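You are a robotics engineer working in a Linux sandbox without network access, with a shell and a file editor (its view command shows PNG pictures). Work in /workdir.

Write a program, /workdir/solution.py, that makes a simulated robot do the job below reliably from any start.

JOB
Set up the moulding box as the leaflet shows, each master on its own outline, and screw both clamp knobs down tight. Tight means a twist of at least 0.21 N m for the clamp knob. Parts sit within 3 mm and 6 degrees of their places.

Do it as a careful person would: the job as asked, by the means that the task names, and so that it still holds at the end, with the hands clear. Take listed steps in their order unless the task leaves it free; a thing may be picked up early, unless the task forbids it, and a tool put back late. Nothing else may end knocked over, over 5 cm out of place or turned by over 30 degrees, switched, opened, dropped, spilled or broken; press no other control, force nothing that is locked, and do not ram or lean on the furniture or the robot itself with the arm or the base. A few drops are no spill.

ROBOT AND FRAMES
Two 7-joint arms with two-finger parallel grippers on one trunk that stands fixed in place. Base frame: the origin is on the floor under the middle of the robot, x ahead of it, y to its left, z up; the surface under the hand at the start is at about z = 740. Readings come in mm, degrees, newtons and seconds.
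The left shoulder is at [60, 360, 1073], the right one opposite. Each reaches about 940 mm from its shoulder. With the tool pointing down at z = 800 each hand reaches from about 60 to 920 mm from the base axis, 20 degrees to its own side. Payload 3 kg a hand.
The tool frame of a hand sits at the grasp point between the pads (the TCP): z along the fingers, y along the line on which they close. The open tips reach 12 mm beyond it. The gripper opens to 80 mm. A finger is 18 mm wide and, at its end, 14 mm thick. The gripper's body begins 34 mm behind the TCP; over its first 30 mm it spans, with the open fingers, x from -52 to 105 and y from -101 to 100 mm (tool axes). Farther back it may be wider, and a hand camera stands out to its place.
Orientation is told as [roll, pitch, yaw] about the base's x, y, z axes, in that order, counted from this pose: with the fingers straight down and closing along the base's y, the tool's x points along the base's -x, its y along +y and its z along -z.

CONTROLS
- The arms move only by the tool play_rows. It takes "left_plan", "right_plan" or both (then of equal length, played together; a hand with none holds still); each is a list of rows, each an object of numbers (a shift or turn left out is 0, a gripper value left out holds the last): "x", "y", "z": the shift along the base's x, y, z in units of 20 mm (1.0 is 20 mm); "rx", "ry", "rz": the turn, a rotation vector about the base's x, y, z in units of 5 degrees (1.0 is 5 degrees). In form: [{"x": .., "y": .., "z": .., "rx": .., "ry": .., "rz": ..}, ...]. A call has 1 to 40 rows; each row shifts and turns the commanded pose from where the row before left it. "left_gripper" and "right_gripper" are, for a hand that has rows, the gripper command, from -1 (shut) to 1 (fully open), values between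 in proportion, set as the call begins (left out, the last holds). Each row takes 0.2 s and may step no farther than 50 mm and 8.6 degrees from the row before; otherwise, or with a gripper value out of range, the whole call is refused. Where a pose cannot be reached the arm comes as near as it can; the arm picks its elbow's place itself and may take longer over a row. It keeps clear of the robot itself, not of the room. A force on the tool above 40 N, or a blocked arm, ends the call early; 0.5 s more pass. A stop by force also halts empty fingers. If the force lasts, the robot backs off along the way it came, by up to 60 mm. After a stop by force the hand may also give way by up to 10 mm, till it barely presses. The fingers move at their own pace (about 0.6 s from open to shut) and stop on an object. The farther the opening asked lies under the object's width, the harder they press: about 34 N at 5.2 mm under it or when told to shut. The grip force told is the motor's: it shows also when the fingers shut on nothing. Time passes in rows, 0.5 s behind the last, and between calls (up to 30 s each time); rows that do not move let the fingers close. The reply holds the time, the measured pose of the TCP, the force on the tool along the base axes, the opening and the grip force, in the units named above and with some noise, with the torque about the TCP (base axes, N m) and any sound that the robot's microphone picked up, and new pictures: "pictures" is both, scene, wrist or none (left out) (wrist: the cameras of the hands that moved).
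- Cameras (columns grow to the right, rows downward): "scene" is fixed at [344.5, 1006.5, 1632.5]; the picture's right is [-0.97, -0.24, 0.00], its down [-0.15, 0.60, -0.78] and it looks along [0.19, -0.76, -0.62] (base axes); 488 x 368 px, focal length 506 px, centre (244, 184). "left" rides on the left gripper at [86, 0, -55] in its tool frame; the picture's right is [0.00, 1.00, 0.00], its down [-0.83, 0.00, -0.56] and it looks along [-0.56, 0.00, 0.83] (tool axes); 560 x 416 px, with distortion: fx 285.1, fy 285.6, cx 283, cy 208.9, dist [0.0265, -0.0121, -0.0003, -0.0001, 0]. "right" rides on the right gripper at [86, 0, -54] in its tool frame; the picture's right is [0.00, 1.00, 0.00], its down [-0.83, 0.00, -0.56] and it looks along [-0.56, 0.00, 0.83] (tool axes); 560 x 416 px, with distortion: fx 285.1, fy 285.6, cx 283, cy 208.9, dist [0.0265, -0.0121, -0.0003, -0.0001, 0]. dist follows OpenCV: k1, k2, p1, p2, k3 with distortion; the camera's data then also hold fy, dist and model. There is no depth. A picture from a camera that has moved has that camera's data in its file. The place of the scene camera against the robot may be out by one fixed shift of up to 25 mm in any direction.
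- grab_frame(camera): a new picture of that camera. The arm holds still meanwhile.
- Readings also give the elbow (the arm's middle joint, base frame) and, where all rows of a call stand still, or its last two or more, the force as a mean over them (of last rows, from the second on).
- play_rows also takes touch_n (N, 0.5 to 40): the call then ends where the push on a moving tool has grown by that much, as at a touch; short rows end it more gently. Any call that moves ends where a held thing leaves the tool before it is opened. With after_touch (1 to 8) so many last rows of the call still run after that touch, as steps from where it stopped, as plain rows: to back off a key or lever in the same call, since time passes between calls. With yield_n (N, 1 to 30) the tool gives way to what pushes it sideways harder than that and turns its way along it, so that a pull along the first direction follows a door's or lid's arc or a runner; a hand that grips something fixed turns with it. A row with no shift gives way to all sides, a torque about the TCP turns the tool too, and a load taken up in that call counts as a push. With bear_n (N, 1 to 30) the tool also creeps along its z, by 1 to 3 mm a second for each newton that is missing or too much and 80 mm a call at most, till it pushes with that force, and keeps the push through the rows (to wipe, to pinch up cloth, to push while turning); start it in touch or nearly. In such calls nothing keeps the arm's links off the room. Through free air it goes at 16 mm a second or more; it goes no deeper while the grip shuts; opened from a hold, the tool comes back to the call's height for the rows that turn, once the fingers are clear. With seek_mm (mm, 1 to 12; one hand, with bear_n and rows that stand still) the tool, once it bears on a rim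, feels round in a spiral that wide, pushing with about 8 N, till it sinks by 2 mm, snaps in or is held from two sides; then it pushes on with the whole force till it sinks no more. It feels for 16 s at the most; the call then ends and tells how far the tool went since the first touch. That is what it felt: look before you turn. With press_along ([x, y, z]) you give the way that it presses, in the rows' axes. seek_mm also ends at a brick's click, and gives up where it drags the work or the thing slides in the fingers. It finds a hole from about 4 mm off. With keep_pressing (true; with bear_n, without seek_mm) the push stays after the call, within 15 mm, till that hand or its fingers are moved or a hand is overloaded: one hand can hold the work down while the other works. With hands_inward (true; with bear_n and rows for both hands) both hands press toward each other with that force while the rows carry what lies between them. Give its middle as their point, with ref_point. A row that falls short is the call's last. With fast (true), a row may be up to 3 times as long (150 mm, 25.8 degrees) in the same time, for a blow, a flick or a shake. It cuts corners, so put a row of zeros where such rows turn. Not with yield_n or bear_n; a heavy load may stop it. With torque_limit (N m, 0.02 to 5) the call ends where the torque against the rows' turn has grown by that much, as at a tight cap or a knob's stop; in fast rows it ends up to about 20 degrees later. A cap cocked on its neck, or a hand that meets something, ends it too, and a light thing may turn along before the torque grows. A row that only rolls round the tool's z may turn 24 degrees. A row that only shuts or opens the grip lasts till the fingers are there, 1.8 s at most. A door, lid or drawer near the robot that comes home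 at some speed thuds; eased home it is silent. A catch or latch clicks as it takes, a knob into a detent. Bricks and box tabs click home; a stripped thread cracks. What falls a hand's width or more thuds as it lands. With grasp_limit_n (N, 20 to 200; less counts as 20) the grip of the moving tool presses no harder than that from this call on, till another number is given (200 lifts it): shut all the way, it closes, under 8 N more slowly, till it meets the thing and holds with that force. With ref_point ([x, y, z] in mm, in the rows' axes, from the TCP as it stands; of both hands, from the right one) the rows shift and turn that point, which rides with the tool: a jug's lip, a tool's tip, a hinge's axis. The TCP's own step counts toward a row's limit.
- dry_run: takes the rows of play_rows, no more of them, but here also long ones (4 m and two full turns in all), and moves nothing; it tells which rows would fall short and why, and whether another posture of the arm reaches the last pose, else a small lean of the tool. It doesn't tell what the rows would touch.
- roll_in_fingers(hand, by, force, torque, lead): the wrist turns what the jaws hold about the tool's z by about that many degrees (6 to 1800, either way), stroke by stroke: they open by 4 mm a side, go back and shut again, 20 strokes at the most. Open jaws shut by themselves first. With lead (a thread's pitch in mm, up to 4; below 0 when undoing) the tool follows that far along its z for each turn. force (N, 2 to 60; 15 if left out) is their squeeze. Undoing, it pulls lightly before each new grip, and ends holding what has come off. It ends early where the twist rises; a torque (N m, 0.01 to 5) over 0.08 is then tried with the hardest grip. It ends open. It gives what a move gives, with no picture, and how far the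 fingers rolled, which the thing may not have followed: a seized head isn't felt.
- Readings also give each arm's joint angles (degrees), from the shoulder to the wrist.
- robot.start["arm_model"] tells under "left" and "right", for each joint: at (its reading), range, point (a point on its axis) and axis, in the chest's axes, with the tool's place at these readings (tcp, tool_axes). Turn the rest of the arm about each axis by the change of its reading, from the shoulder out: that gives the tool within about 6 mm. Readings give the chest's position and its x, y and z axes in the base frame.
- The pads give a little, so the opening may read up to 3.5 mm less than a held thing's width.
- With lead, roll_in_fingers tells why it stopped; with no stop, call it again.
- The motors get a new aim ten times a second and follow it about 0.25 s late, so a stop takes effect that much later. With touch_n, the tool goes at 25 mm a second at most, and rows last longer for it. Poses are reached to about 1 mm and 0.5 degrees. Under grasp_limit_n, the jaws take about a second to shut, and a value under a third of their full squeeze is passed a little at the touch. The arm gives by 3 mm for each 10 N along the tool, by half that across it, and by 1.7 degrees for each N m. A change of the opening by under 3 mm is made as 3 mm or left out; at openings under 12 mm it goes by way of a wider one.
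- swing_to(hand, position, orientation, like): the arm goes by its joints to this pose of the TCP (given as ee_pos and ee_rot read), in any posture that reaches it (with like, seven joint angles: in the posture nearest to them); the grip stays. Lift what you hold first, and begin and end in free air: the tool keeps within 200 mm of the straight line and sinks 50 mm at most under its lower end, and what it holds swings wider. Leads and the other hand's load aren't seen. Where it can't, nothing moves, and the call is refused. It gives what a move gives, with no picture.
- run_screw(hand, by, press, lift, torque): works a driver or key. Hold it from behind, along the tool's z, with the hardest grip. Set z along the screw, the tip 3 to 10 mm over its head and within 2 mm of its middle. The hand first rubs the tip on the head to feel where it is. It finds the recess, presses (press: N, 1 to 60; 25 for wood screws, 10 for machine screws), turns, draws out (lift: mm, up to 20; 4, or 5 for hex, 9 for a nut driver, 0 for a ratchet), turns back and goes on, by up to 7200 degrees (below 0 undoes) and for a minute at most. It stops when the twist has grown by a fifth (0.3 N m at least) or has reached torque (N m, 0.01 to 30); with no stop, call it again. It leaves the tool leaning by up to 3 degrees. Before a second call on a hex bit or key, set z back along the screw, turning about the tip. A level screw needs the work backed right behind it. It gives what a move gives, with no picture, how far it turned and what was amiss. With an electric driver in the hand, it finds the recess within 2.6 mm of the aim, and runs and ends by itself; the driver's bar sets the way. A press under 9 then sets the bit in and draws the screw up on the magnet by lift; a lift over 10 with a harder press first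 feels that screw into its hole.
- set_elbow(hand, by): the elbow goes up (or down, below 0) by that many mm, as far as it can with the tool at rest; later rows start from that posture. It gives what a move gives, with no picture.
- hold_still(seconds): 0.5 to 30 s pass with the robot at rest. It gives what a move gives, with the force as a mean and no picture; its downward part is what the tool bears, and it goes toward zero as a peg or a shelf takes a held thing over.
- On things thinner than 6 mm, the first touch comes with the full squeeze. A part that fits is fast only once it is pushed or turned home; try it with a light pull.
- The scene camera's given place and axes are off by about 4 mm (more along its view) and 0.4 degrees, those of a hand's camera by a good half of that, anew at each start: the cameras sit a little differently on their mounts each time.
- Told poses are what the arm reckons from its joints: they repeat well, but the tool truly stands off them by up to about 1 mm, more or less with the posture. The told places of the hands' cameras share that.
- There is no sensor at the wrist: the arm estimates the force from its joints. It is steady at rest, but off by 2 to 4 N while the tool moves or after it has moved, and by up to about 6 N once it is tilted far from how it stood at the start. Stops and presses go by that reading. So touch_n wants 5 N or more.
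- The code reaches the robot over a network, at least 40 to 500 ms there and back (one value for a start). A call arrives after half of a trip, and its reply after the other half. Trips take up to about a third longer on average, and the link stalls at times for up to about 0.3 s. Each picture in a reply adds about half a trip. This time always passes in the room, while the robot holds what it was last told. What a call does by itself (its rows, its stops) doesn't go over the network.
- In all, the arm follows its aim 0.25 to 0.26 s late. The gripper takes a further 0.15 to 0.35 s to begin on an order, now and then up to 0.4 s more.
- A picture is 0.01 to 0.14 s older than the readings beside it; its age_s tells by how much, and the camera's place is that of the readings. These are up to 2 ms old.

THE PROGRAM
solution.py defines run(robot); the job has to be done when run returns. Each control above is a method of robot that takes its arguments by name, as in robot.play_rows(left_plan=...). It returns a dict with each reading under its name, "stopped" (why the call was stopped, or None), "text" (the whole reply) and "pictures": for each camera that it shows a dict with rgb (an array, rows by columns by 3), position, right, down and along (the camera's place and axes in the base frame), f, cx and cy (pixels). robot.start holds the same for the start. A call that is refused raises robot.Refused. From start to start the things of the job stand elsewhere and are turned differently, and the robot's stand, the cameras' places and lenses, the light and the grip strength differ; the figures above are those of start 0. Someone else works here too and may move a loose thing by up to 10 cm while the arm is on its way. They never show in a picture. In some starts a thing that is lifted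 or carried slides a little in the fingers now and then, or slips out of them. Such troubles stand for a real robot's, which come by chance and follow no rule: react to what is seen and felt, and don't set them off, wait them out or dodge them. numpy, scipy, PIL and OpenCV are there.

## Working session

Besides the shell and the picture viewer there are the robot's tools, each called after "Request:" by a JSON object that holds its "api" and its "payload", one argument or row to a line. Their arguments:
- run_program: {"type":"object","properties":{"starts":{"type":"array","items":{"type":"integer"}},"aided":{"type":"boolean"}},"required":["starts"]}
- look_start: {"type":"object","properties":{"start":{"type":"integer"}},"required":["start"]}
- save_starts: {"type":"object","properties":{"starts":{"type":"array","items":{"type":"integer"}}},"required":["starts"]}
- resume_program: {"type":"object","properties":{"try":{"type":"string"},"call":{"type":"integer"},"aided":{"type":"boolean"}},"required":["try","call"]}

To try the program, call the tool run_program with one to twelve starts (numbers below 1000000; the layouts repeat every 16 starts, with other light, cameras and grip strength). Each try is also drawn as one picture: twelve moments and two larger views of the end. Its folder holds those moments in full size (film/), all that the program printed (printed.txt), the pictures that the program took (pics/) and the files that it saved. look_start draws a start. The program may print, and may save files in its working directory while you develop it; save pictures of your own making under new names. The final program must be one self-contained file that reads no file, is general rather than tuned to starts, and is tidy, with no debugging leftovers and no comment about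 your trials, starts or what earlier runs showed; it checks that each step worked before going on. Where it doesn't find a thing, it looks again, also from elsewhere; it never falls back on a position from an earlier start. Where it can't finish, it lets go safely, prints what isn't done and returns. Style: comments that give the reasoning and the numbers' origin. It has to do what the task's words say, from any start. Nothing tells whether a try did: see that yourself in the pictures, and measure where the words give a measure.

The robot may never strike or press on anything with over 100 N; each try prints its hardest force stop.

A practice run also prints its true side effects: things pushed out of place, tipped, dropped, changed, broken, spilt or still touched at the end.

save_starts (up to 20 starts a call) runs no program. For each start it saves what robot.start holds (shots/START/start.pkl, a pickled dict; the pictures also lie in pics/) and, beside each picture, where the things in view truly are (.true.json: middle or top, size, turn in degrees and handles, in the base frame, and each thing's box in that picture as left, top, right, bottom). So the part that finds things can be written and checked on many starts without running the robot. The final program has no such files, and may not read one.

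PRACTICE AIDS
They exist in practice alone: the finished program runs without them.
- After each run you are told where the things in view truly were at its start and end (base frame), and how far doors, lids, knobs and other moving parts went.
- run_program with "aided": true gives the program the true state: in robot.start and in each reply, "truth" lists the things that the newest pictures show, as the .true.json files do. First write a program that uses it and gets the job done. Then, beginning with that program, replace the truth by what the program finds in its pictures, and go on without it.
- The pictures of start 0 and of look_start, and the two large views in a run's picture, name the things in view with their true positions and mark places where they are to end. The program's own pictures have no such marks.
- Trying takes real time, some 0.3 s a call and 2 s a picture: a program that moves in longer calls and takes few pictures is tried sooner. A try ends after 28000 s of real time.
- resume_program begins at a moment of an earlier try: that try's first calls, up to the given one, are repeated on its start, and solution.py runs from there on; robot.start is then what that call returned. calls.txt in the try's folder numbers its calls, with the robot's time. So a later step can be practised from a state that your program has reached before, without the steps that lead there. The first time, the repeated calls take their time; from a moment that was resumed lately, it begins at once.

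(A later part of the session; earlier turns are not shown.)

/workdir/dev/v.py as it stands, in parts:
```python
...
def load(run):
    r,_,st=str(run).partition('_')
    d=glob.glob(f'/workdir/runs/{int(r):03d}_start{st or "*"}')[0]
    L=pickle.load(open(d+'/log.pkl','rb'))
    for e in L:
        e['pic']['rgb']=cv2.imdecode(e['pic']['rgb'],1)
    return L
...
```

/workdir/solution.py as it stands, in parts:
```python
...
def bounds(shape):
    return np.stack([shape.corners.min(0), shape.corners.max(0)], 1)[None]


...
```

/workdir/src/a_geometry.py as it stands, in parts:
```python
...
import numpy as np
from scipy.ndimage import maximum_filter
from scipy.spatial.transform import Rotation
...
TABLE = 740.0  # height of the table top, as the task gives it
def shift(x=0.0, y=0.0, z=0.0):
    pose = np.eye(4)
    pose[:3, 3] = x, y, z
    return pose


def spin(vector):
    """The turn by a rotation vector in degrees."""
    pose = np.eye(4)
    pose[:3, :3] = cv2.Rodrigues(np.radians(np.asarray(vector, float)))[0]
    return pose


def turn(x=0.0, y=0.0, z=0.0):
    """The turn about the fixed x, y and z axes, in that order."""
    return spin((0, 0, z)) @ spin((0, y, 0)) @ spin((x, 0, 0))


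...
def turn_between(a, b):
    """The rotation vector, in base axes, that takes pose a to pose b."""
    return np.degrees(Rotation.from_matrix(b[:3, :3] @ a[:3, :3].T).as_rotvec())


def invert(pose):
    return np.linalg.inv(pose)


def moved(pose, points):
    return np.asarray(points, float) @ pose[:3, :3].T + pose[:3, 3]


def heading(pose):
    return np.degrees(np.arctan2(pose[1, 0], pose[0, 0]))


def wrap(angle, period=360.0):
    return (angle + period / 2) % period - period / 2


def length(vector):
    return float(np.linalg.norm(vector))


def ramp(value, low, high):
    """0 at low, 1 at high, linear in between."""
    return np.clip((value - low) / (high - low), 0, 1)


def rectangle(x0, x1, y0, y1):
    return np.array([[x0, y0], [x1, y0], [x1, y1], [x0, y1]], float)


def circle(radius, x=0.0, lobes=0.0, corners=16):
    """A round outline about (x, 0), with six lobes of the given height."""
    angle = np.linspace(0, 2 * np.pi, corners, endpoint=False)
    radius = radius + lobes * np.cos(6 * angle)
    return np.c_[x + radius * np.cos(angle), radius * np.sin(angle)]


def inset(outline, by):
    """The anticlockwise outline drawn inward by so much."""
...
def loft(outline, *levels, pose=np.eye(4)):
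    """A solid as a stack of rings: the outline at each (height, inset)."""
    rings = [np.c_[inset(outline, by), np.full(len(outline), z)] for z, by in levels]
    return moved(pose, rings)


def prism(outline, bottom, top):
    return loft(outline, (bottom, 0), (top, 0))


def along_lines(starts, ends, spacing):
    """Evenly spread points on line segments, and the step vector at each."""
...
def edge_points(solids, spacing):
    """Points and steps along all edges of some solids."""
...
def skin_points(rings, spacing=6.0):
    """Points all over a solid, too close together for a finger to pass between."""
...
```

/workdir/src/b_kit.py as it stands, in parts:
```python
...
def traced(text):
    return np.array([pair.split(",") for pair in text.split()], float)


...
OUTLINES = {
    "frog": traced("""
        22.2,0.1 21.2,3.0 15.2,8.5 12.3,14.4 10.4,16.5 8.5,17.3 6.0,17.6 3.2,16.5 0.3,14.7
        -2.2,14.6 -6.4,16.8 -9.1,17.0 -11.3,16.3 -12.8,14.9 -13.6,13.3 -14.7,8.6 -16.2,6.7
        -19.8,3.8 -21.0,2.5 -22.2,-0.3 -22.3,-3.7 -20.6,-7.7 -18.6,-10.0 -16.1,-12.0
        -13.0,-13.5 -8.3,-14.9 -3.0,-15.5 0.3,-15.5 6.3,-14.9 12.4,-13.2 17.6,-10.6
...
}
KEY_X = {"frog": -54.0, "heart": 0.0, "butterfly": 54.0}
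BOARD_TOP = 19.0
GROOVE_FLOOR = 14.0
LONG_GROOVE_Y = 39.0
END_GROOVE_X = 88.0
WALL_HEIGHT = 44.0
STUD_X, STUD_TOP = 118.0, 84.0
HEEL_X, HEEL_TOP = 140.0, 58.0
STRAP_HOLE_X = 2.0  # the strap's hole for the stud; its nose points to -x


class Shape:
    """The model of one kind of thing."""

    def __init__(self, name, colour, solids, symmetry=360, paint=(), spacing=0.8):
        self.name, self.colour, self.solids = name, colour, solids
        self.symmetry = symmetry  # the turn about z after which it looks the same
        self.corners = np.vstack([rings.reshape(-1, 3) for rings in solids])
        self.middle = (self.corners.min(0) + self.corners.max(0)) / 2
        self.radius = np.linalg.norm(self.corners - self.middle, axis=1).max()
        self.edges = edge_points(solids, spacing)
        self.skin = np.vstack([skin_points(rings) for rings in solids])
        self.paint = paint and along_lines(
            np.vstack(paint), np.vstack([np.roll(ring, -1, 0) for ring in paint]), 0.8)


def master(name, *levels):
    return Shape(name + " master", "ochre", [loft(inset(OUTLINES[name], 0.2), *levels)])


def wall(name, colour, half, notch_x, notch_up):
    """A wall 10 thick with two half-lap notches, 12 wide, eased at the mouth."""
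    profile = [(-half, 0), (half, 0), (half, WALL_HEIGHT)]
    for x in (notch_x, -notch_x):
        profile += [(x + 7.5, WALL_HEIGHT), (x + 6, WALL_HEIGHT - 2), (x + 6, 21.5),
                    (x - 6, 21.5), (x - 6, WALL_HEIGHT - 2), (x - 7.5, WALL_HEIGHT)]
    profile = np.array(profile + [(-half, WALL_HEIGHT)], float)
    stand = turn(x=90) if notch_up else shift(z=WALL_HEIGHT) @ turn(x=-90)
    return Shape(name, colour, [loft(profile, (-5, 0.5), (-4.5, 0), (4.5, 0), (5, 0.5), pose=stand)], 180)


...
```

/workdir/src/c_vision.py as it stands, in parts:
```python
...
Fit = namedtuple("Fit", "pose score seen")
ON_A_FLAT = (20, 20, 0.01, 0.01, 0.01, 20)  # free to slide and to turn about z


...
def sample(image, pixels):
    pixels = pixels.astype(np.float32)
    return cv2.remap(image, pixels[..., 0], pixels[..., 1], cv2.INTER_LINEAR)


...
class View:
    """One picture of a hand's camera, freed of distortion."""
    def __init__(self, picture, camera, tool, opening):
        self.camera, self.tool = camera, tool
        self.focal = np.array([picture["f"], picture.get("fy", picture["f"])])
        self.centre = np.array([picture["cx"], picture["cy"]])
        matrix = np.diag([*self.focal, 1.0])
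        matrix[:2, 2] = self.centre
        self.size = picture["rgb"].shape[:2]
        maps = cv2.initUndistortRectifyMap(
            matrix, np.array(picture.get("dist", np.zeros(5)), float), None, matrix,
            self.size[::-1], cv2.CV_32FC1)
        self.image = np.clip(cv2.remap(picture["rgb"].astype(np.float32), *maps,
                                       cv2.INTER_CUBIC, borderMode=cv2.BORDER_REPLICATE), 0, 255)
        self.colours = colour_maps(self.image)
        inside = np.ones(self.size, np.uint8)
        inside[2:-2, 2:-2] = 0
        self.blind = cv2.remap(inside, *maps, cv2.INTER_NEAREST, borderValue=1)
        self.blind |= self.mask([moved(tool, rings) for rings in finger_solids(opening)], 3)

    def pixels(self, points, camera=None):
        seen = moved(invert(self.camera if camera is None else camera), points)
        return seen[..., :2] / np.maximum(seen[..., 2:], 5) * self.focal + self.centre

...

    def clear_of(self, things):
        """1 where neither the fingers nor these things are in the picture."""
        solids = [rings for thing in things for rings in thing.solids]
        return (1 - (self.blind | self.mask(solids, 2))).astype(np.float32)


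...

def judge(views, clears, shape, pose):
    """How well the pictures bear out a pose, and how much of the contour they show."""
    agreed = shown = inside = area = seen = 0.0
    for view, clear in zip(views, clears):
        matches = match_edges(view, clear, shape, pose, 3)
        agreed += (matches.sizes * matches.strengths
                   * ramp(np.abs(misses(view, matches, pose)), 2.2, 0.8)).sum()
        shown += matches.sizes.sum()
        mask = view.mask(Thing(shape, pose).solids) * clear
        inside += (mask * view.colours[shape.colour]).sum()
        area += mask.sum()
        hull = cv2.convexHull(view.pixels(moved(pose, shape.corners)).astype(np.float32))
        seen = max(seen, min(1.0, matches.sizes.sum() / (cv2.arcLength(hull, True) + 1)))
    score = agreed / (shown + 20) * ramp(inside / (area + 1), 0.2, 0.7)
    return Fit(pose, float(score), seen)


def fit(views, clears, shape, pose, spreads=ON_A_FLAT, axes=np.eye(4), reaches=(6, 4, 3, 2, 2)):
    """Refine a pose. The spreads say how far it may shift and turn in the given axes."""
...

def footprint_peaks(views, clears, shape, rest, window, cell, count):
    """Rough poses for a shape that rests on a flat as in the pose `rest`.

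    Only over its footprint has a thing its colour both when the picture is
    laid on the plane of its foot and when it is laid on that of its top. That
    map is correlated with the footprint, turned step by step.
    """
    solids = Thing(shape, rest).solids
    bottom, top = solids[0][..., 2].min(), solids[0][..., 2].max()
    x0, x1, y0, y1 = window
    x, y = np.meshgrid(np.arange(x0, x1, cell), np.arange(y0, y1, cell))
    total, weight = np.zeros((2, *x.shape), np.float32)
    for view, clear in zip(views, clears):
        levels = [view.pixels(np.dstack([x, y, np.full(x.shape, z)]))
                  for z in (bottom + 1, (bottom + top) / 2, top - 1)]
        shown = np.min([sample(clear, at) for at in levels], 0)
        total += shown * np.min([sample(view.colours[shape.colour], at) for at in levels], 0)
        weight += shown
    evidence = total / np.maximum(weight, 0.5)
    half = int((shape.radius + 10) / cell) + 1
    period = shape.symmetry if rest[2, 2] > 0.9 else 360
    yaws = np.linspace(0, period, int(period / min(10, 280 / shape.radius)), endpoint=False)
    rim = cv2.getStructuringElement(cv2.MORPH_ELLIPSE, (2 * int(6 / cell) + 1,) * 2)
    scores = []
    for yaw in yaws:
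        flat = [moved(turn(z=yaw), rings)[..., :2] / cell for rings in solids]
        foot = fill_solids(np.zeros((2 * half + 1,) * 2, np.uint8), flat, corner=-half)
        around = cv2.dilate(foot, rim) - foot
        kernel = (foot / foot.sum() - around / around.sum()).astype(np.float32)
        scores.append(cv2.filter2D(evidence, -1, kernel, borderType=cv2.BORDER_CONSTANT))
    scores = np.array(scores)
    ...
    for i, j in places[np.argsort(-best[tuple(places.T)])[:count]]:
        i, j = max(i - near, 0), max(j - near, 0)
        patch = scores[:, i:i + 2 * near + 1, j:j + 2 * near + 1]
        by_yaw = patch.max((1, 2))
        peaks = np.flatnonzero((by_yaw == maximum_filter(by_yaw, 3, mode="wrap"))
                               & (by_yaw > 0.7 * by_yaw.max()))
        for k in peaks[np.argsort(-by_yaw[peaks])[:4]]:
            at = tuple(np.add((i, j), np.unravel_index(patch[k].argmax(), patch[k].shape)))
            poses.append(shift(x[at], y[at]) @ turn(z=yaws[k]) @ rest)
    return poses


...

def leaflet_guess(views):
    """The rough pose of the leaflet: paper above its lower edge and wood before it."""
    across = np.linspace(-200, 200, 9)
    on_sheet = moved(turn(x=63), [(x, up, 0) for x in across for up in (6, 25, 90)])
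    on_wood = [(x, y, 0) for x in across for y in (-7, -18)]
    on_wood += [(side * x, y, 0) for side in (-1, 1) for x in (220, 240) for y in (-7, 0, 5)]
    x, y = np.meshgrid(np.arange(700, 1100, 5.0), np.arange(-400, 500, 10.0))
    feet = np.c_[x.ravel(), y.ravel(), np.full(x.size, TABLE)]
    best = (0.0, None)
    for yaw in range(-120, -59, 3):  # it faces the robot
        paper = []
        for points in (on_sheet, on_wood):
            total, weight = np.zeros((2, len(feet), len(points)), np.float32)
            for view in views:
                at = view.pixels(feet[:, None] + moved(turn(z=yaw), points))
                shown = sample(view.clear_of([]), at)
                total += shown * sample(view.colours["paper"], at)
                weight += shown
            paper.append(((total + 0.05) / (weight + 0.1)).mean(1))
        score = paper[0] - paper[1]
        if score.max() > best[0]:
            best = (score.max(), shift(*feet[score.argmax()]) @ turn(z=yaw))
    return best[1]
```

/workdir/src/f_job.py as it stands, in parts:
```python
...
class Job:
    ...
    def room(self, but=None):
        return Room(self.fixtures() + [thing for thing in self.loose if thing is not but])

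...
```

View /tmp/a.png

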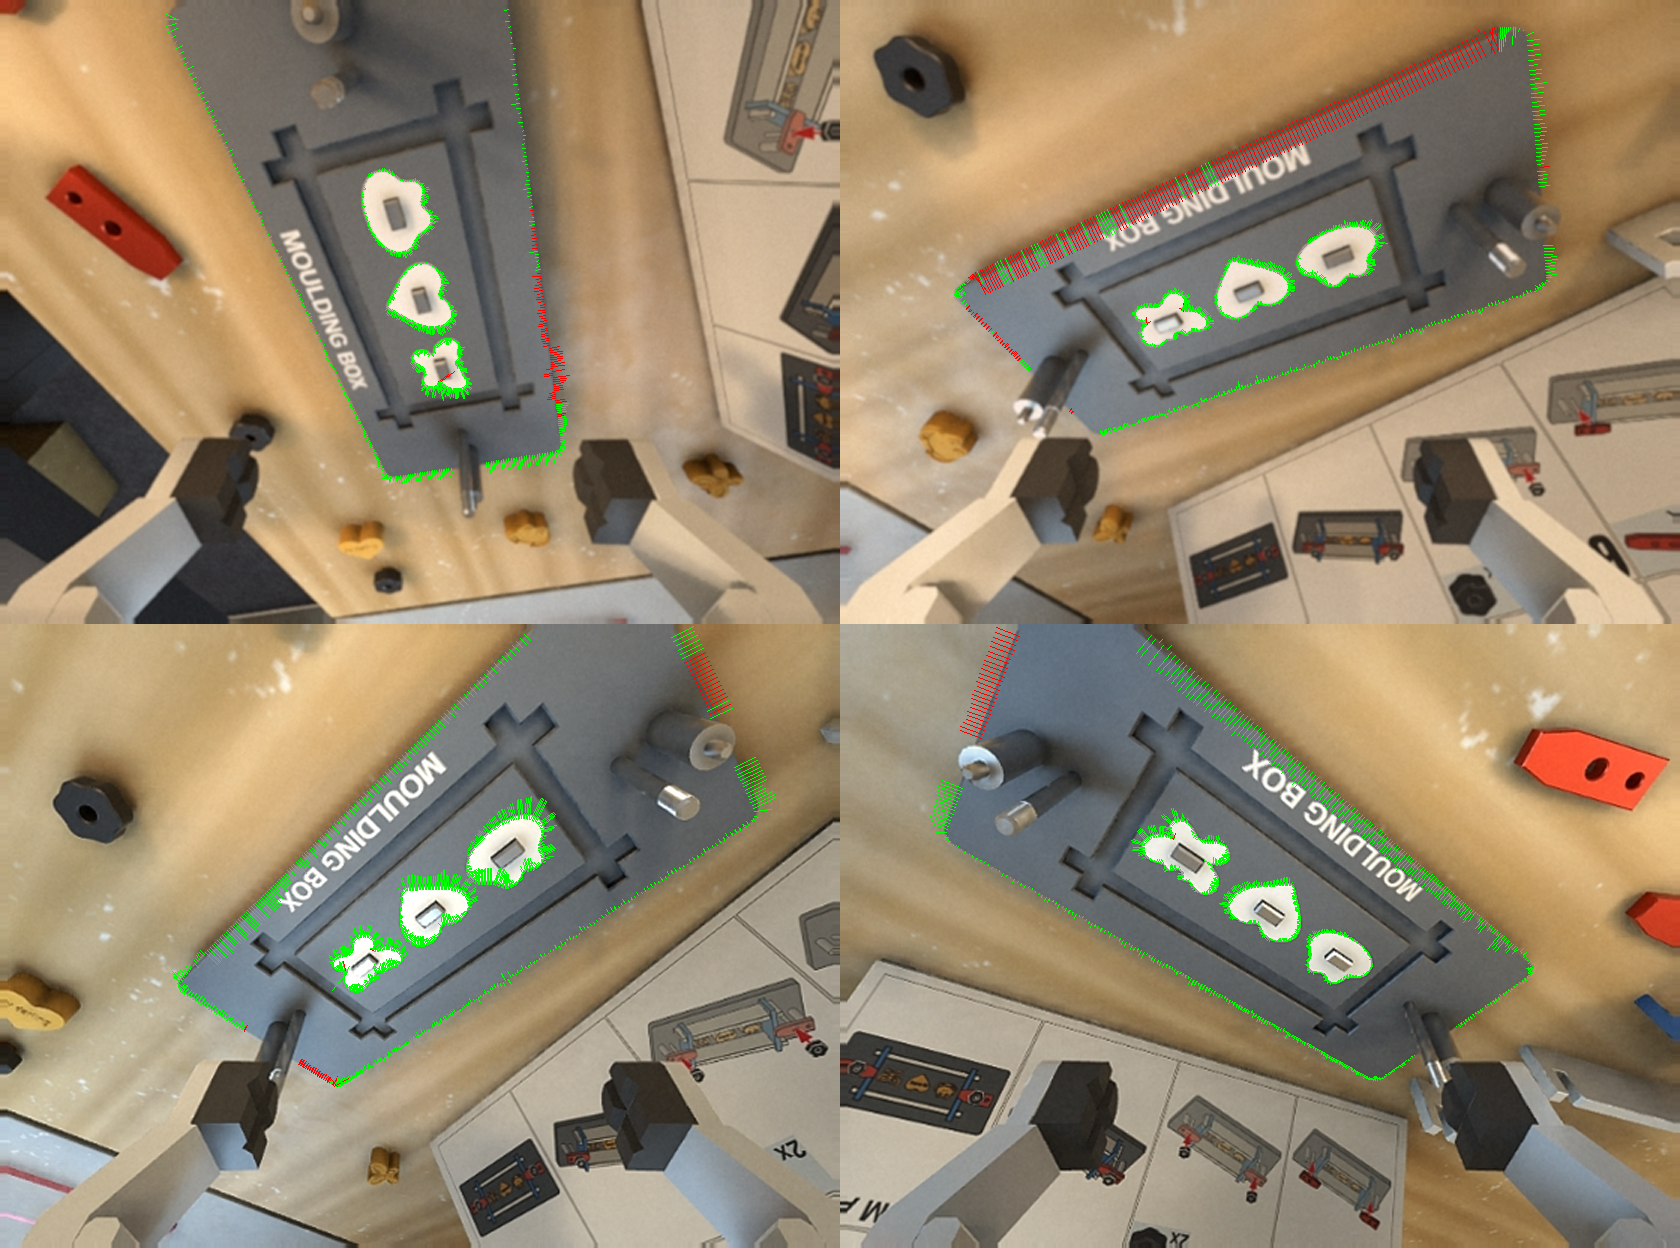

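```bash
cd /workdir
python3 - <<'E'
p='src/a_geometry.py'; s=open(p).read()
s=s.replace('''def heading(pose):''','''def upended(up):
    """The least turn after which this direction of a thing points up."""
    pose = np.eye(4)
    pose[:3, :3] = Rotation.align_vectors([(0, 0, 1)], [up])[0].as_matrix()
    return pose


def about(point, motion):
    """The motion, with its turn taken about this point."""
    return shift(*point) @ motion @ shift(*-np.asarray(point))


def apart(a, b):
    """The distance and the angle between two poses."""
    return length(a[:3, 3] - b[:3, 3]), length(turn_between(a, b))


def tilt(pose):
    return np.degrees(np.arccos(np.clip(pose[2, 2], -1, 1)))


def heading(pose):''')
s=s.replace('''def ramp(value''','''def unit(vector):
    return vector / (length(vector) + 1e-9)


def ramp(value''')
s=s.replace("from scipy.ndimage import maximum_filter","from scipy.ndimage import gaussian_filter, maximum_filter")
open(p,'w').write(s)

p='src/b_kit.py'; s=open(p).read()
s=s[:s.index("KEY_X = ")]+'''KEY_X = {"frog": -54.0, "heart": 0.0, "butterfly": 54.0}
BOARD_TOP, GROOVE_FLOOR = 19.0, 14.0
LONG_GROOVE_Y, END_GROOVE_X = 39.0, 88.0
WALL_HEIGHT = 44.0
STUD_X, STUD_TOP = 118.0, 84.0
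HEEL_X, HEEL_TOP = 140.0, 58.0  # the post under a strap's heel, level with the walls
STRAP_HOLE_X, STRAP_HEIGHT = 2.0, 10.0  # its hole for the stud; its nose points to -x


class Shape:
    """The model of one kind of thing.

    symmetry: the turn about z after which it is the same again.
    paint: white outlines on it.
    underside: points within and around a mark that only its underside has.
    """

    def __init__(self, name, colour, solids, symmetry=360, paint=(), underside=(), spacing=0.8):
        self.name, self.colour, self.solids = name, colour, solids
        self.symmetry, self.underside = symmetry, underside
        self.twins = [turn(z=yaw) for yaw in range(0, 360, symmetry)]
        self.corners = np.vstack([rings.reshape(-1, 3) for rings in solids])
        self.bounds = np.stack([self.corners.min(0), self.corners.max(0)], 1)
        self.middle = self.bounds.mean(1)
        self.radius = np.linalg.norm(self.corners - self.middle, axis=1).max()
        self.edges = edge_points(solids, spacing)
        self.skin = np.vstack([skin_points(rings) for rings in solids])
        self.paint = paint and along_lines(
            np.vstack(paint), np.vstack([np.roll(ring, -1, 0) for ring in paint]), 0.8)


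def master(name, *levels):
    """A master, with the dark 17 x 9 pocket for its key underneath."""
    pocket = [(x, y, 0) for x in (-6, -3, 0, 3, 6) for y in (-2.5, 0, 2.5)]
    rim = [(x, y, 0) for x in (-8, -4, 0, 4, 8) for y in (-7, 7)]
    return Shape(name + " master", "ochre", [loft(inset(OUTLINES[name], 0.2), *levels)],
                 underside=(np.array(pocket), np.array(rim)))


def wall(name, colour, half, notch_x, notch_up):
    """A wall 10 thick with two half-lap notches, 11.6 wide, eased at the mouth."""
    profile = [(-half, 0), (half, 0), (half, WALL_HEIGHT)]
    for x in (notch_x, -notch_x):
        profile += [(x + 7.3, WALL_HEIGHT), (x + 5.8, WALL_HEIGHT - 2), (x + 5.8, 21.5),
                    (x - 5.8, 21.5), (x - 5.8, WALL_HEIGHT - 2), (x - 7.3, WALL_HEIGHT)]
    profile = np.array(profile + [(-half, WALL_HEIGHT)], float)
    stand = turn(x=90) if notch_up else shift(z=WALL_HEIGHT) @ turn(x=-90)
    solid = loft(profile, (-5, 0.5), (-4.5, 0), (4.5, 0), (5, 0.5), pose=stand)
    return Shape(name, colour, [solid], 180)


def knob():
    """A black grip with six lobes on a brass hub."""
    grip = loft(circle(15, lobes=1, corners=48), (5, 0), (16, 0), (17, 1))
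    hub, rim = prism(circle(6.5), 0, 5)[0], prism(circle(12), 0, 5)[1]
    return Shape("clamp knob", "black", [grip, prism(circle(9), 0, 5)], 60, underside=(hub, rim))


def board():
    """The plate with its rounded corners, and the white outlines on it."""
    quarter = circle(6, corners=16)[:5]
    plate = np.vstack([quarter + (154, 64), quarter[::-1] * (-1, 1) + (-154, 64),
                       -quarter - (154, 64), quarter[::-1] * (1, -1) + (154, -64)])
    paint = [prism(OUTLINES[name] + (x, 0), 0, BOARD_TOP)[1] for name, x in KEY_X.items()]
    solid = loft(plate, (0, 0), (BOARD_TOP - 1, 0), (BOARD_TOP, 1))
    return Shape("board", "slate", [solid], paint=paint, spacing=2)


FROG = master("frog", (0, 0), (15, 0), (16.5, 1))
HEART = master("heart", (0, 0), (16.5, 0), (17.5, 0.8))
BUTTERFLY = master("butterfly", (0, 0), (14, 0), (16, 1.4))
MASTERS = (FROG, HEART, BUTTERFLY)
LONG_WALL = wall("long wall", "white", 105, END_GROOVE_X, True)
END_WALL = wall("end wall", "blue", 55, LONG_GROOVE_Y, False)
WALLS = (LONG_WALL, END_WALL)
STRAP = Shape("clamp strap", "red", [loft(
    traced("34,-13 34,13 -18,13 -34,8 -34,-8 -18,-13"),
    (0, 0.6), (0.6, 0), (STRAP_HEIGHT - 0.6, 0), (STRAP_HEIGHT, 0.6))])
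KNOB = knob()
BOARD = board()
POSTS = Shape("posts", None, [
    prism(circle(radius, side * x), BOARD_TOP, top) for side in (-1, 1)
    for radius, x, top in ((4, STUD_X, STUD_TOP), (8, HEEL_X, HEEL_TOP),
                           (3, HEEL_X, HEEL_TOP + 9))], spacing=4)
# An A3 sheet that leans back by 27 degrees; the origin is on its lower edge.
LEAFLET = Shape("leaflet", "paper", [loft(
    rectangle(-210, 210, 0, 297), (-2, 0), (0, 0), pose=turn(x=63))], spacing=3)


class Thing:
    """A shape at a pose."""

    def __init__(self, shape, pose):
        self.shape, self.pose = shape, pose

    @property
    def middle(self):
        return moved(self.pose, self.shape.middle)

    @property
    def corners(self):
        return moved(self.pose, self.shape.corners)

    @property
    def solids(self):
        return [moved(self.pose, rings) for rings in self.shape.solids]

    def carried(self, pose):
        """The same thing, given that its own pose is told in this frame."""
        return Thing(self.shape, pose @ self.pose)
'''
open(p,'w').write(s)

p='src/c_vision.py'; s=open(p).read()
s=s.replace('''ON_A_FLAT = (20, 20, 0.01, 0.01, 0.01, 20)  # free to slide and to turn about z
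''','''# How far a fit may shift a pose along x, y and z and turn it about them.
ON_A_FLAT = (20, 20, 0.01, 0.01, 0.01, 20)
ANY_WAY = (8, 8, 8, 12, 12, 12)
''')
s=s.replace('''        inside = np.ones(self.size, np.uint8)
        inside[2:-2, 2:-2] = 0
        self.blind = cv2.remap(inside, *maps''','''        border = np.ones(self.size, np.uint8)
        border[2:-2, 2:-2] = 0
        self.blind = cv2.remap(border, *maps''')
s=s.replace('''    def clear_of(self, things):
        """1 where neither the fingers nor these things are in the picture."""
        solids = [rings for thing in things for rings in thing.solids]
        return''','''    def clear_of(self, things, above=0.0):
        """1 where the picture shows neither the fingers nor what these things have above a height.

        The camera looks down, so only what is higher than a thing can hide it.
        """
        solids = [np.maximum(rings, (-np.inf, -np.inf, above)) for thing in things
                  for rings in thing.solids if rings[..., 2].max() > above]
        return''')
s=s.replace('''def judge(views, clears, shape, pose):''','''def right_side_up(views, clears, shape, pose):
    """From 1 down to 0.3, as the faces in view show the underside's mark where they should not."""
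    agreed, weight = 0.02, 0.02
    top = shape.bounds[2, 1]
    for view, clear in zip(views, clears):
        facing = unit(view.camera[:3, 3] - moved(pose, shape.middle)) @ pose[:3, 2]
        spots = [view.pixels(moved(pose, points * (1, 1, 0) + (0, 0, top) if facing > 0 else points))
                 for points in shape.underside]
        within, around = (np.log(np.median(sample(view.image, at[None])[0], 0) + 8) for at in spots)
        marked = ramp(np.abs(within - around)[:2].max(), 0.15, 0.35)
        shown = ramp(abs(facing), 0.25, 0.6) * sample(clear, np.vstack(spots)[None]).min()
        agreed += shown * (1 - marked if facing > 0 else marked)
        weight += shown
    return 0.3 + 0.7 * agreed / weight


def judge(views, clears, shape, pose):''')
s=s.replace('''    return Fit(pose, float(score), seen)''','''    if shape.underside:
        score *= right_side_up(views, clears, shape, pose)
    return Fit(pose, float(score), seen)''')
s=s.replace('''def footprint_peaks(views, clears, shape, rest, window, cell, count):
    """Rough poses for a shape that rests on a flat as in the pose `rest`.
''','''def footprint_peaks(views, clears, shape, window, cell, count):
    """Rough poses for a shape that stands upright on the table, at so many places.
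''')
s=s.replace('''    solids = Thing(shape, rest).solids
    bottom, top = solids[0][..., 2].min(), solids[0][..., 2].max()
''','''    solids = shape.solids
    bottom, top = TABLE + solids[0][..., 2].min(), TABLE + solids[0][..., 2].max()
''')
s=s.replace('''    period = shape.symmetry if rest[2, 2] > 0.9 else 360
    yaws = np.linspace(0, period, int(period / min(10, 280 / shape.radius)), endpoint=False)
''','''    steps = int(shape.symmetry / min(10, 280 / shape.radius))  # the ends move by 5 mm a step
    yaws = np.linspace(0, shape.symmetry, steps, endpoint=False)
''')
s=s.replace("shift(x[at], y[at]) @ turn(z=yaws[k]) @ rest)","shift(x[at], y[at], TABLE) @ turn(z=yaws[k]))")
s=s.replace('''def leaflet_guess(views):''','''def colour_spots(views, clears, shape, window, count):
    """Points, best first, that have the shape's colour from whichever side they are seen."""
    cell = 4.0
    x0, x1, y0, y1 = window
    heights = TABLE + np.arange(5, 90, 8.0)
    grid = np.stack(np.meshgrid(heights, np.arange(x0, x1, cell), np.arange(y0, y1, cell),
                                indexing="ij"), -1)[..., (1, 2, 0)]
    total, weight = np.zeros((2, *grid.shape[:3]), np.float32)
    for view, clear in zip(views, clears):
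        at = view.pixels(grid).reshape(-1, grid.shape[2], 2)
        shown = sample(clear, at).reshape(total.shape)
        total += shown * sample(view.colours[shape.colour], at).reshape(total.shape)
        weight += shown
    # What one view alone shows counts less, and things rather lie low than high.
    evidence = (total / (weight + 0.5)) ** 3 * np.linspace(1, 0.6, len(heights))[:, None, None]
    blur = min(shape.radius / 2, 25) / cell
    evidence = gaussian_filter(evidence, (0.7, blur, blur), mode="nearest")
    best = evidence.max(0)
    places = np.argwhere((best == maximum_filter(best, int(shape.radius * 2 / cell)))
                         & (best > 0.01))
    return [grid[evidence[:, i, j].argmax(), i, j]
            for i, j in places[np.argsort(-best[tuple(places.T)])[:count]]]


def any_pose(views, clears, shape, spot):
    """The pose of a part that lies at this spot in whichever way.

    A random search finds poses whose silhouettes cover much of the part's
    colour and little else. The edges then decide between those and their
    half turns, which have much the same silhouettes.
    """
    rng = np.random.default_rng(0)
    hull = shape.corners - shape.middle
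    gains = [cv2.resize((2 * view.colours[shape.colour] - 0.9) * clear, None, fx=0.5, fy=0.5,
                        interpolation=cv2.INTER_AREA)
             * length(view.camera[:3, 3] - spot) ** 2 for view, clear in zip(views, clears)]

    def rate(middles, turns):
        points = hull @ turns.as_matrix().transpose(0, 2, 1)
        middles[:, 2] = np.maximum(middles[:, 2], TABLE - points[..., 2].min(1))
        scores = np.zeros(len(middles))
        for view, gain in zip(views, gains):
            at = np.clip(view.pixels(points + middles[:, None]) / 2 - 0.25, -999, 999)
            for i, outline in enumerate((at * 16).astype(np.int32)):
                mask = cv2.fillConvexPoly(np.zeros(gain.shape, np.uint8),
                                          cv2.convexHull(outline), 1, shift=4)
                scores[i] += cv2.mean(gain, mask)[0] * cv2.countNonZero(mask)
        return scores

    turns = Rotation.from_quat(rng.normal(size=(800, 4)))
    middles = spot + rng.normal(0, shape.radius / 8, (800, 3))
    climbed = []
    for first in np.argsort(-rate(middles, turns))[:12]:
        middle, rotation = middles[first], turns[first]
        for scale in np.geomspace(1, 0.06, 14):
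            steps = scale * rng.normal(size=(20, 6)) * (rng.random((20, 6)) < 0.5)
            steps[0] = 0
            tried = middle + steps[:, :3] * (5 + shape.radius / 8)
            spun = rotation * Rotation.from_rotvec(steps[:, 3:] * 15 / np.sqrt((hull ** 2).max(0)))
            scores = rate(tried, spun)
            middle, rotation = tried[scores.argmax()], spun[scores.argmax()]
        climbed.append((scores.max(), shift(*middle) @ spin(rotation.as_rotvec(degrees=True))))
    starts = []
    for _, pose in sorted(climbed, key=lambda entry: -entry[0]):
        for half_turn in (np.eye(4), turn(x=180), turn(y=180), turn(z=180)):
            start = pose @ half_turn @ shift(*-shape.middle)
            if not any(np.less(apart(start @ twin, other), (8, 12)).all()
                       for other in starts for twin in shape.twins):
                starts.append(start)
    fits = [fit(views, clears, shape, start, ANY_WAY, reaches=(8, 5, 3)) for start in starts[:20]]
    return fit(views, clears, shape, max(fits, key=lambda found: found.score).pose, ANY_WAY)


def leaflet_guess(views):''')
open(p,'w').write(s)
E
cat > src/d_arm.py <<'E'
# ---------------------------------------------------------------- the arms

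DOWN = np.diag([-1.0, 1.0, -1.0, 1.0])  # the tool's axes at roll, pitch and yaw 0
Posture = namedtuple("Posture", "wrist slack bend twist")


class Trouble(Exception):
    """A step did not go as it should: look again and try again."""


def split_turn(pose):
    """A tool's orientation as a yaw, and a lean (rotation vector) that comes before it."""
    _, _, z, w = Rotation.from_matrix((pose @ DOWN)[:3, :3]).as_quat()
    yaw = np.degrees(2 * np.arctan2(z, w))
    return yaw, turn_between(DOWN, turn(z=-yaw) @ pose)


def tool_pose(position, yaw, lean=(0, 0, 0)):
    return shift(*position) @ turn(z=yaw) @ spin(lean) @ DOWN


def camera_pose(picture):
    left, _, right = np.linalg.svd(np.c_[picture["right"], picture["down"], picture["along"]])
    pose = shift(*picture["position"])
    pose[:3, :3] = left @ right
    return pose


class Link:
    """The robot, with its newest readings."""

    def __init__(self, robot):
        self.robot, self.readings = robot, dict(robot.start)

    def call(self, control, **arguments):
        try:
            reply = getattr(self.robot, control)(**arguments)
        except self.robot.Refused as refusal:
            raise Trouble(f"{control} was refused: {refusal}") from refusal
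        self.readings.update(reply)
        return reply


class Arm:
    """One arm with its gripper and its camera."""

    # From robot.start["arm_model"]: the lengths from shoulder to elbow to wrist,
    # the kink of the forearm's axis, and the wrist's place against the TCP.
    UPPER, LOWER, KINK = 326.6, 392.8, np.radians(12.1)
    WRIST_BACK, WRIST_OUT = 207.0, 88.0

    def __init__(self, link, hand):
        self.link, self.hand = link, hand
        self.side = 1 if hand == "left" else -1
        start = link.robot.start
        self.shoulder = np.add(start["arm_model"][hand]["point"][0], start["chest position"])
        self.mount = invert(self.pose) @ camera_pose(start["pictures"][hand])
        self.fix = np.eye(4)  # the camera's true place against its told one
        self.load = None  # what the fingers hold, as a Thing in the tool frame
        self.shunned = []  # poses at which something went wrong
        # Out to its own side, clear of the work and of the other arm.
        self.home = tool_pose((380, 600 * self.side, TABLE + 290), 0)

    def reading(self, name):
        return self.link.readings[f"{self.hand}_{name}"]

    @property
    def pose(self):
        return shift(*self.reading("ee_pos")) @ turn(*self.reading("ee_rot")) @ DOWN

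    @property
    def opening(self):
        return self.reading("width")

    def view(self, picture=None):
        """A new picture, or the given one, as a View."""
        if picture is None:
            picture = self.link.call("grab_frame", camera=self.hand)["pictures"][self.hand]
        told = camera_pose(picture)
        return View(picture, told @ self.fix, told @ invert(self.mount), self.opening)

    def posture(self, pose):
        """The arm at this pose with its elbow up.

        slack: how much farther it could stretch. bend: the angle between
        forearm and tool. twist: the last joint's angle from the middle of its
        range of +-164 degrees. The wrist lies in the plane of forearm and tool,
        which depends on the wrist in turn: a few rounds settle that.
        """
        axis = pose[:3, 2]
        hub = pose[:3, 3] - self.WRIST_BACK * axis
        forearm, outward = unit(hub - self.shoulder), np.zeros(3)
        for _ in range(4):
            outward = unit(0.2 * outward + forearm - axis * (forearm @ axis))
            wrist = hub - self.WRIST_OUT * outward
            way = wrist - self.shoulder
            span = length(way)
            cosine = (span ** 2 + self.LOWER ** 2 - self.UPPER ** 2) / (2 * span * self.LOWER)
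            rise = np.arcsin(way[2] / span) - np.arccos(min(cosine, 1)) - self.KINK
            forearm = unit(way * (1, 1, 0)) * np.cos(rise) + (0, 0, np.sin(rise))
        bend = np.degrees(np.arctan2(forearm @ outward, forearm @ axis))
        roll = np.degrees(np.arctan2(-outward @ pose[:3, 1], -outward @ pose[:3, 0]))
        return Posture(wrist, self.UPPER + self.LOWER - span, bend, wrap(roll + 45 * self.side))

    def reaches(self, pose):
        """Within the arm's length and its joints' ranges, and with the wrist off the trunk."""
        wrist, slack, bend, twist = self.posture(pose)
        return 1 < slack < 470 and bend > 12 and abs(twist) < 152 and wrist[0] > 230

    def bearing(self, point):
        """The direction from the shoulder to a point."""
        return np.degrees(np.arctan2(point[1] - self.shoulder[1], point[0] - self.shoulder[0]))

    def yaw(self, pose):
        """The tool's yaw, counted so that a change of it never passes the joint's stop."""
        rough = self.posture(pose).twist + self.bearing(pose[:3, 3]) - 45 * self.side
        return rough + wrap(split_turn(pose)[0] - rough)

    def line(self, start, goal, step):
        """Poses along the straight way, at most a step and 8 degrees apart."""
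        ends = [np.r_[pose[:3, 3], self.yaw(pose), split_turn(pose)[1]] for pose in (start, goal)]
        change = ends[1] - ends[0]
        count = max(1, length(change[:3]) / step, (abs(change[3]) + length(change[4:])) / 8)
        return [tool_pose(at[:3], at[3], at[4:])
                for at in np.linspace(*ends, int(np.ceil(count)) + 1)[1:]]

    def play(self, rows, **options):
        reply = self.link.call("play_rows", **{f"{self.hand}_plan": rows}, **options)
        if self.load and ("left the tool" in (reply["stopped"] or "") or self.opening < 4):
            raise Dropped(self)
        return reply

    def move(self, *corners, step=40, **options):
        """Go straight from corner to corner. Tells whether the last one was come to.

        The rows start from the measured pose, so the small lag that the arm
        rests with drops out of a move that goes on in the same direction.
        """
        poses = [self.pose]
        for corner in corners:
            if len(poses) > 1:  # the arm lags: a row at rest keeps it from cutting the corner
                poses.append(poses[-1])
            poses += self.line(poses[-1], corner, step)
        rows = [dict(zip(("x", "y", "z", "rx", "ry", "rz"), map(float, np.r_[
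            (b[:3, 3] - a[:3, 3]) / 20, turn_between(a, b) / 5])))
            for a, b in zip(poses, poses[1:])]
        stopped = any(self.play(rows[first:first + 40], **options)["stopped"]
                      for first in range(0, len(rows), 40))
        return not stopped and max(apart(self.pose, poses[-1])) < 5

    def rise(self, height, step=12):
        return self.move(shift(z=height) @ self.pose, step=step)

    def feel(self, goal):
        """Go slowly toward a pose till something is touched. Tells how far short it stopped."""
        self.move(goal, step=3, touch_n=8)  # 8 N: twice the error of the force in motion
        return length(self.pose[:3, 3] - goal[:3, 3])

    def grip(self, opening):
        """Open the fingers to so many mm; 0 shuts them with full force."""
        self.play([{}], **{f"{self.hand}_gripper": float(np.clip(opening / 40 - 1, -1, 1))})

    def raise_elbow(self):
        """The elbow drifts sideways as the arm works; posture() needs it at the top."""
        joints = self.reading("joint angles")
        if abs(joints[2]) > 15 and abs(joints[1]) > 15:
            self.link.call("set_elbow", hand=self.hand, by=300)


class Dropped(Trouble):
    """What a hand held has slipped out of it."""

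    def __init__(self, arm):
        super().__init__(f"the {arm.load.shape.name} slipped out of the fingers")
        self.thing, arm.load = arm.load.carried(arm.pose), None
E
cat > src/e_planning.py <<'E'
# ---------------------------------------------------------------- planning

Grasp = namedtuple("Grasp", "pose width cost")  # the TCP's pose in the part's frame
Plan = namedtuple("Plan", "cost arm grasp goal")  # goal: the pose in which the part is left
HOVER = 55.0  # from this high over a grasp, the camera has the part in mid-picture
WIDER_TO_TAKE, WIDER_TO_LEAVE = 12.0, 7.0
# Turns at which flat pads meet a master's outline squarely from both sides, best first.
FIRM_TURNS = {FROG: (0, 140, 45, 90, 20, 160), HEART: (30, 145, 90, 10),
              BUTTERFLY: (0, 55, 125, 85)}
UP = np.array([0.0, 0.0, 1.0])


def hand_boxes(opening):
    """The hand as boxes (x0, x1, y0, y1, z0, z1) in the tool frame, from pictures of it."""
    boxes = [(-23, 23, -102, 102, -45, -34), (-30, 30, -103, 103, -112, -45),  # body
             (-53, -28, -20, 20, -83, -43), (28, 80, -7, 7, -100, -68),  # plug, camera's stalk
             (75, 108, -20, 20, -85, -47), (100, 117, -20, 20, -80, -56),  # camera
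             (-48, 48, -103, 98, -155, -112), (-55, 55, -55, 55, -290, -155)]  # wrist
    for inner, outer, z0, z1 in ((0, 14, -7, 12), (2, 21, -17, -7), (8, 27, -34, -17)):
        boxes += [(-10, 10, opening / 2 + inner, opening / 2 + outer, z0, z1),
                  (-10, 10, -opening / 2 - outer, -opening / 2 - inner, z0, z1)]
    return np.array(boxes, float).reshape(-1, 3, 2)


def box_distance(points, boxes):
    """The least distance from any of the points to any of the boxes."""
    if len(points) == 0:
        return np.inf
    outside = np.maximum(boxes[:, None, :, 0] - points, points - boxes[:, None, :, 1])
    return float(np.sqrt((np.maximum(outside, 0) ** 2).sum(2).min()))


def lowest(pose, opening, load=None):
    """The height of the lowest point of the hand and of its load."""
    height = pose[2, 3] + (hand_boxes(opening) * pose[2, :3, None]).min(2).sum(1).min()
    return min(height, load.carried(pose).corners[:, 2].min()) if load else height


def on_table(shape, pose):
    """The pose raised or lowered so that the shape touches the table."""
    return shift(z=TABLE - moved(pose, shape.corners)[:, 2].min()) @ pose


class Room:
    """The things that the hand has to keep clear of, as a cloud of points."""

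    def __init__(self, things):
        self.points = np.vstack([np.zeros((0, 3))]
                                + [moved(thing.pose, thing.shape.skin) for thing in things])

    def gap_to(self, thing):
        return box_distance(moved(invert(thing.pose), self.points), thing.shape.bounds[None])

    def clearance(self, arm, pose, opening, load=None):
        """The gap between these things and the hand with its load, up to 30 mm."""
        points = self.points[self.points[:, 2] > lowest(pose, opening, load) - 30]
        points = points[np.abs(points[:, :2] - pose[:2, 3]).max(1) < 380]
        local, boxes = moved(invert(pose), points), hand_boxes(opening)
        near = ((local > boxes[..., 0].min(0) - 30) & (local < boxes[..., 1].max(0) + 30)).all(1)
        gap = min(30, box_distance(local[near], boxes))
        if len(points):  # the wrist's housing is a ball of some 65 mm
            gap = min(gap, np.linalg.norm(points - arm.posture(pose).wrist, axis=1).min() - 65)
        if load:
            gap = min(gap, box_distance(moved(invert(load.pose), local), load.shape.bounds[None]))
        return gap

    def access(self, arm, pose, opening):
        """What it costs to come straight down to a pose and to leave it; inf if it can't be."""
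        column = [shift(z=height) @ pose for height in (0, 20, HOVER, 90)]
        if lowest(pose, opening) < TABLE + 1 or not all(map(arm.reaches, column[::3])):
            return np.inf
        gaps = []
        for at in column:
            gaps.append(self.clearance(arm, at, opening))
            if gaps[-1] < 1.2:
                return np.inf
        posture = arm.posture(pose)
        across = ramp(-arm.side * arm.bearing(pose[:3, 3]), 30, 60)  # over to the other side
        failures = sum(np.less(apart(pose, other), (70, 8)).all() for other in arm.shunned)
        return (10 / min(gaps) + 4 * ramp(gaps[-1], 20, 5) + 40 / posture.slack
                + (posture.twist / 130) ** 4 + 2 * across + 6 * failures)

    def route(self, arm, goal):
        """Corners of a free way to the goal: up, across and down.

        It runs as low as it safely can, but always higher than a standing
        wall, as loose things may have been moved. Where the leaflet is in the
        way, it draws back toward the shoulder first.
        """
        def drawn_back(pose, by):
            inward = (arm.shoulder - pose[:3, 3]) * (1, 1, 0)
            return shift(*inward * min(by / length(inward), 0.35)) @ pose

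        ends, hand = (arm.pose, goal), (arm.opening, arm.load)
        needed = min(10, *(self.clearance(arm, shift(z=HOVER) @ end, *hand) - 1 for end in ends))
        for back, level in itertools.product((0, 70, 150, 240), (56, 76, 96, 120, 170)):
            high = [shift(z=max(0, TABLE + level - lowest(end, *hand))) @ end for end in ends]
            across = [high[0], *(drawn_back(at, back) for at in high if back), high[1]]
            way = itertools.chain(*(arm.line(a, b, 15) for a, b in zip(across, across[1:])))
            if all(arm.posture(at).slack > 0.5 and lowest(at, *hand) > TABLE + 50
                   and self.clearance(arm, at, *hand) > needed for at in way):
                corners = [*across, goal]
                return [b for a, b in zip([ends[0]] + corners, corners)
                        if not np.allclose(a, b)] or [goal]
        raise Trouble("there is no free way for the hand")


def pinch(shape, frame):
    """A frame moved midway between pads that close along its y, and their distance then."""
    points = moved(invert(frame), shape.edges[0])
    touched = points[np.abs(points[:, 0]) < 9, 1]
    width = 32.0 if shape is KNOB else np.ptp(touched)  # pads meet the knob's lobes
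    return frame @ shift(y=(touched.min() + touched.max()) / 2), width


def seating_grasps(shape):
    """The grasps from above with which a part can be put in its seat."""
    # Each spot: the part's turn under the hand, x along the pads, the TCP's height, a cost.
    leans = (0, 10, -10, 20, -20, 30, -30)
    if shape is LONG_WALL:
        # Taken off its middle, the notch that is nearer to the camera is in the picture.
        spots = [(yaw, x, 36, cost) for yaw in (0, 180)
                 for x, cost in ((-25, 0), (-45, 2), (25, 3), (-65, 5))]
    elif shape is END_WALL:
        # Off its middle and high up, or the hand would meet the stud beside it.
        spots = [(yaw, x, z, abs(x) / 50 + z / 10 - 4)
                 for yaw in (0, 180) for x in (0, -20, 20) for z in (40, 43)]
    elif shape is STRAP:
        spots = [(yaw, x * sign, 0, cost) for yaw, sign in ((0, 1), (180, -1))
                 for x, cost in ((2, 0), (-8, 1), (16, 2))]
    elif shape is KNOB:
        # It is turned about the tool's axis, so the hand leans no more than the pads give.
        spots, leans = [(yaw, 0, 15, 0) for yaw in range(0, 360, 60)], (0, 3, -3)
    else:
        spots = [(yaw + half, 0, 14, rank / 2) for half in (0, 180)
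                 for rank, yaw in enumerate(FIRM_TURNS[shape])]
    found = []
    for yaw, x, z, cost in spots:
        frame, width = pinch(shape, turn(z=yaw) @ shift(x))
        for lean in leans:
            # The lowest corner of the pads stays 1.6 mm over the part's underside.
            z_tips = 1.6 + 12 * np.cos(np.radians(lean)) + 10 * np.sin(np.radians(abs(lean)))
            pose = frame @ shift(z=max(z, z_tips)) @ turn(y=lean) @ DOWN
            found.append(Grasp(pose, width, cost + abs(lean) / 5 + (shape is KNOB) * abs(lean)))
    return found


def seating_plan(room, arms, thing, seat_pose):
    """The best way to take a thing where it is and leave it at this pose, if there is one."""
    best = None
    for grasp in sorted(seating_grasps(thing.shape), key=lambda grasp: grasp.cost):
        if best and grasp.cost + 1 >= best.cost:
            break
        for arm in arms:
            take = grasp.cost + room.access(arm, thing.pose @ grasp.pose,
                                            grasp.width + WIDER_TO_TAKE)
            for twin in thing.shape.twins:
                if take < (best.cost if best else np.inf):
                    cost = take + room.access(arm, seat_pose @ twin @ grasp.pose,
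                                              grasp.width + WIDER_TO_LEAVE)
                    if cost < (best.cost if best else np.inf):
                        best = Plan(cost, arm, grasp, seat_pose @ twin)
    return best


def pinches(thing):
    """Frames on a part for the middle between the pads, with y as the closing line."""
    shape = thing.shape
    if shape in WALLS:
        out = 70 if shape is LONG_WALL else 22  # as near to an end as the notch allows
        frames = [shift(x, 0, z) for x in (0, -out, out) for z in (10, 36)]
        frames += [shift(x, y, 0) @ turn(x=90) for x in (-out, out) for y in (-3, 3)]
    elif shape is STRAP:
        frames = [shift(x, 0, z) for x in (2, -10, 20) for z in (2, 8)]
        frames += [shift(0, y, z) @ turn(z=90) for y in (-4, 4) for z in (2, 8)]
    else:
        yaws = list(range(0, 180, 15))
        if 30 < tilt(thing.pose) < 150:  # on its edge, just one line across it is level
            yaws = [np.degrees(np.arctan2(thing.pose[2, 1], thing.pose[2, 0]))]
        frames = [turn(z=yaw) @ shift(z=z) for yaw in yaws
                  for z in ((8, 13) if shape is KNOB else (4, 8, 12))]
    return [pinch(shape, frame) for frame in frames]


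def next_rests(thing, frame):
    """How a part, pinched in this frame, can be stood: (its direction that is up, a cost).

    The hand can turn a part by a quarter turn at most, about the closing line.
    So a part that is upside down first goes on its edge, and a wall that lies
    flat, which the pads can take only by its edges, first goes on its end.
    """
    shape, closing = thing.shape, frame[:3, 1]
    if abs(closing[2]) < 0.5 and tilt(thing.pose) < 115:
        # A low part that is let go at a slant just falls flat.
        slants = (0,) if shape in WALLS else (0, -10, 10, -20, 20, -30, 30)
        return [(moved(spin(slant * closing), UP), abs(slant) / 6) for slant in slants]
    slants = (0,) if shape in WALLS else (0, -4, 4, -8, 8)
    return [(moved(spin(slant * closing), side * frame[:3, 0]), 8 + abs(slant) / 2)
            for side in (-1, 1) for slant in slants]


def turning_grasps(thing):
    """Grasps with which a part can be brought nearer to upright: (grasp, what is then up)."""
    found, now_up = [], thing.pose[2, :3]
    for frame, width in pinches(thing):
        closing, anchor = frame[:3, 1], frame[:3, 3]
        if abs(closing @ now_up) > 0.6:
            continue
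        opening = width + WIDER_TO_TAKE
        level = unit(np.cross(closing, now_up))
        for (up, cost), side, lean, depth in itertools.product(
                next_rests(thing, frame), (-1, 1), range(-40, 60, 5), (2.5, 9)):
            pose = np.eye(4)
            pose[:3, :3] = np.c_[side * level, side * closing, np.cross(level, closing)]
            pose = pose @ turn(y=lean) @ DOWN
            lean_then = np.degrees(np.arccos(np.clip(-pose[:3, 2] @ up, -1, 1)))
            if lean_then > 60:
                continue
            # Start with the anchor well on the pads, then keep the hand off the table.
            pose[:3, 3] = anchor - depth * pose[:3, 2]
            rest = on_table(thing.shape, upended(up))
            for stand, margin in ((thing.pose, 1.6), (rest, 2.6)):
                pose[:3, 3] += stand[2, :3] * max(0, TABLE + margin - lowest(stand @ pose, opening))
            x, _, z = moved(invert(pose), anchor)
            if (abs(x) < 7.5 and z < 10 and box_distance(
                    moved(invert(pose), thing.shape.skin), hand_boxes(opening + 8)) > 2):
                cost += (abs(lean) + lean_then) / 20 + (x ** 2 + (z - 2.5) ** 2) / 25
                found.append((Grasp(pose, width, cost + length(anchor - thing.shape.middle) / 20), up))
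    return sorted(found, key=lambda entry: entry[0].cost)


def free_spots(room, table, near):
    """Places within the table's outline, with a cost: near ones with room around are cheap."""
    grid = itertools.product(*map(np.arange, table.min(0), table.max(0), (30, 30)))
    spots = []
    for spot in grid:
        free = min(np.linalg.norm(room.points[:, :2] - spot, axis=1).min(),
                   30 + cv2.pointPolygonTest(table, tuple(map(float, spot)), True))
        if free > 40:
            spots.append((length(spot - near[:2]) / 70 + 400 / min(free, 130), spot))
    return sorted(spots, key=lambda entry: entry[0])


def resting_plan(room, arm, shape, grasp, up, spots, near, acceptable):
    """Where on the table this arm can stand a part that it holds so, with `up` up."""
    rest = on_table(shape, upended(up))
    rest = shift(*-moved(rest, shape.middle)[:2]) @ rest
    best = None
    for (cost, spot), yaw in itertools.product(spots[:150], range(0, 360, 30)):
        if best and cost + 1 >= best.cost:
            break
        goal = shift(*spot) @ turn(z=yaw) @ rest
        cost += apart(goal @ grasp.pose, near)[1] / 120
        cost += room.access(arm, goal @ grasp.pose, grasp.width + WIDER_TO_TAKE)
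        if (cost < (best.cost if best else np.inf) and room.gap_to(Thing(shape, goal)) > 22
                and acceptable(goal)):
            best = Plan(cost, arm, grasp, goal)
    return best
E
```

```text
(no output)
```

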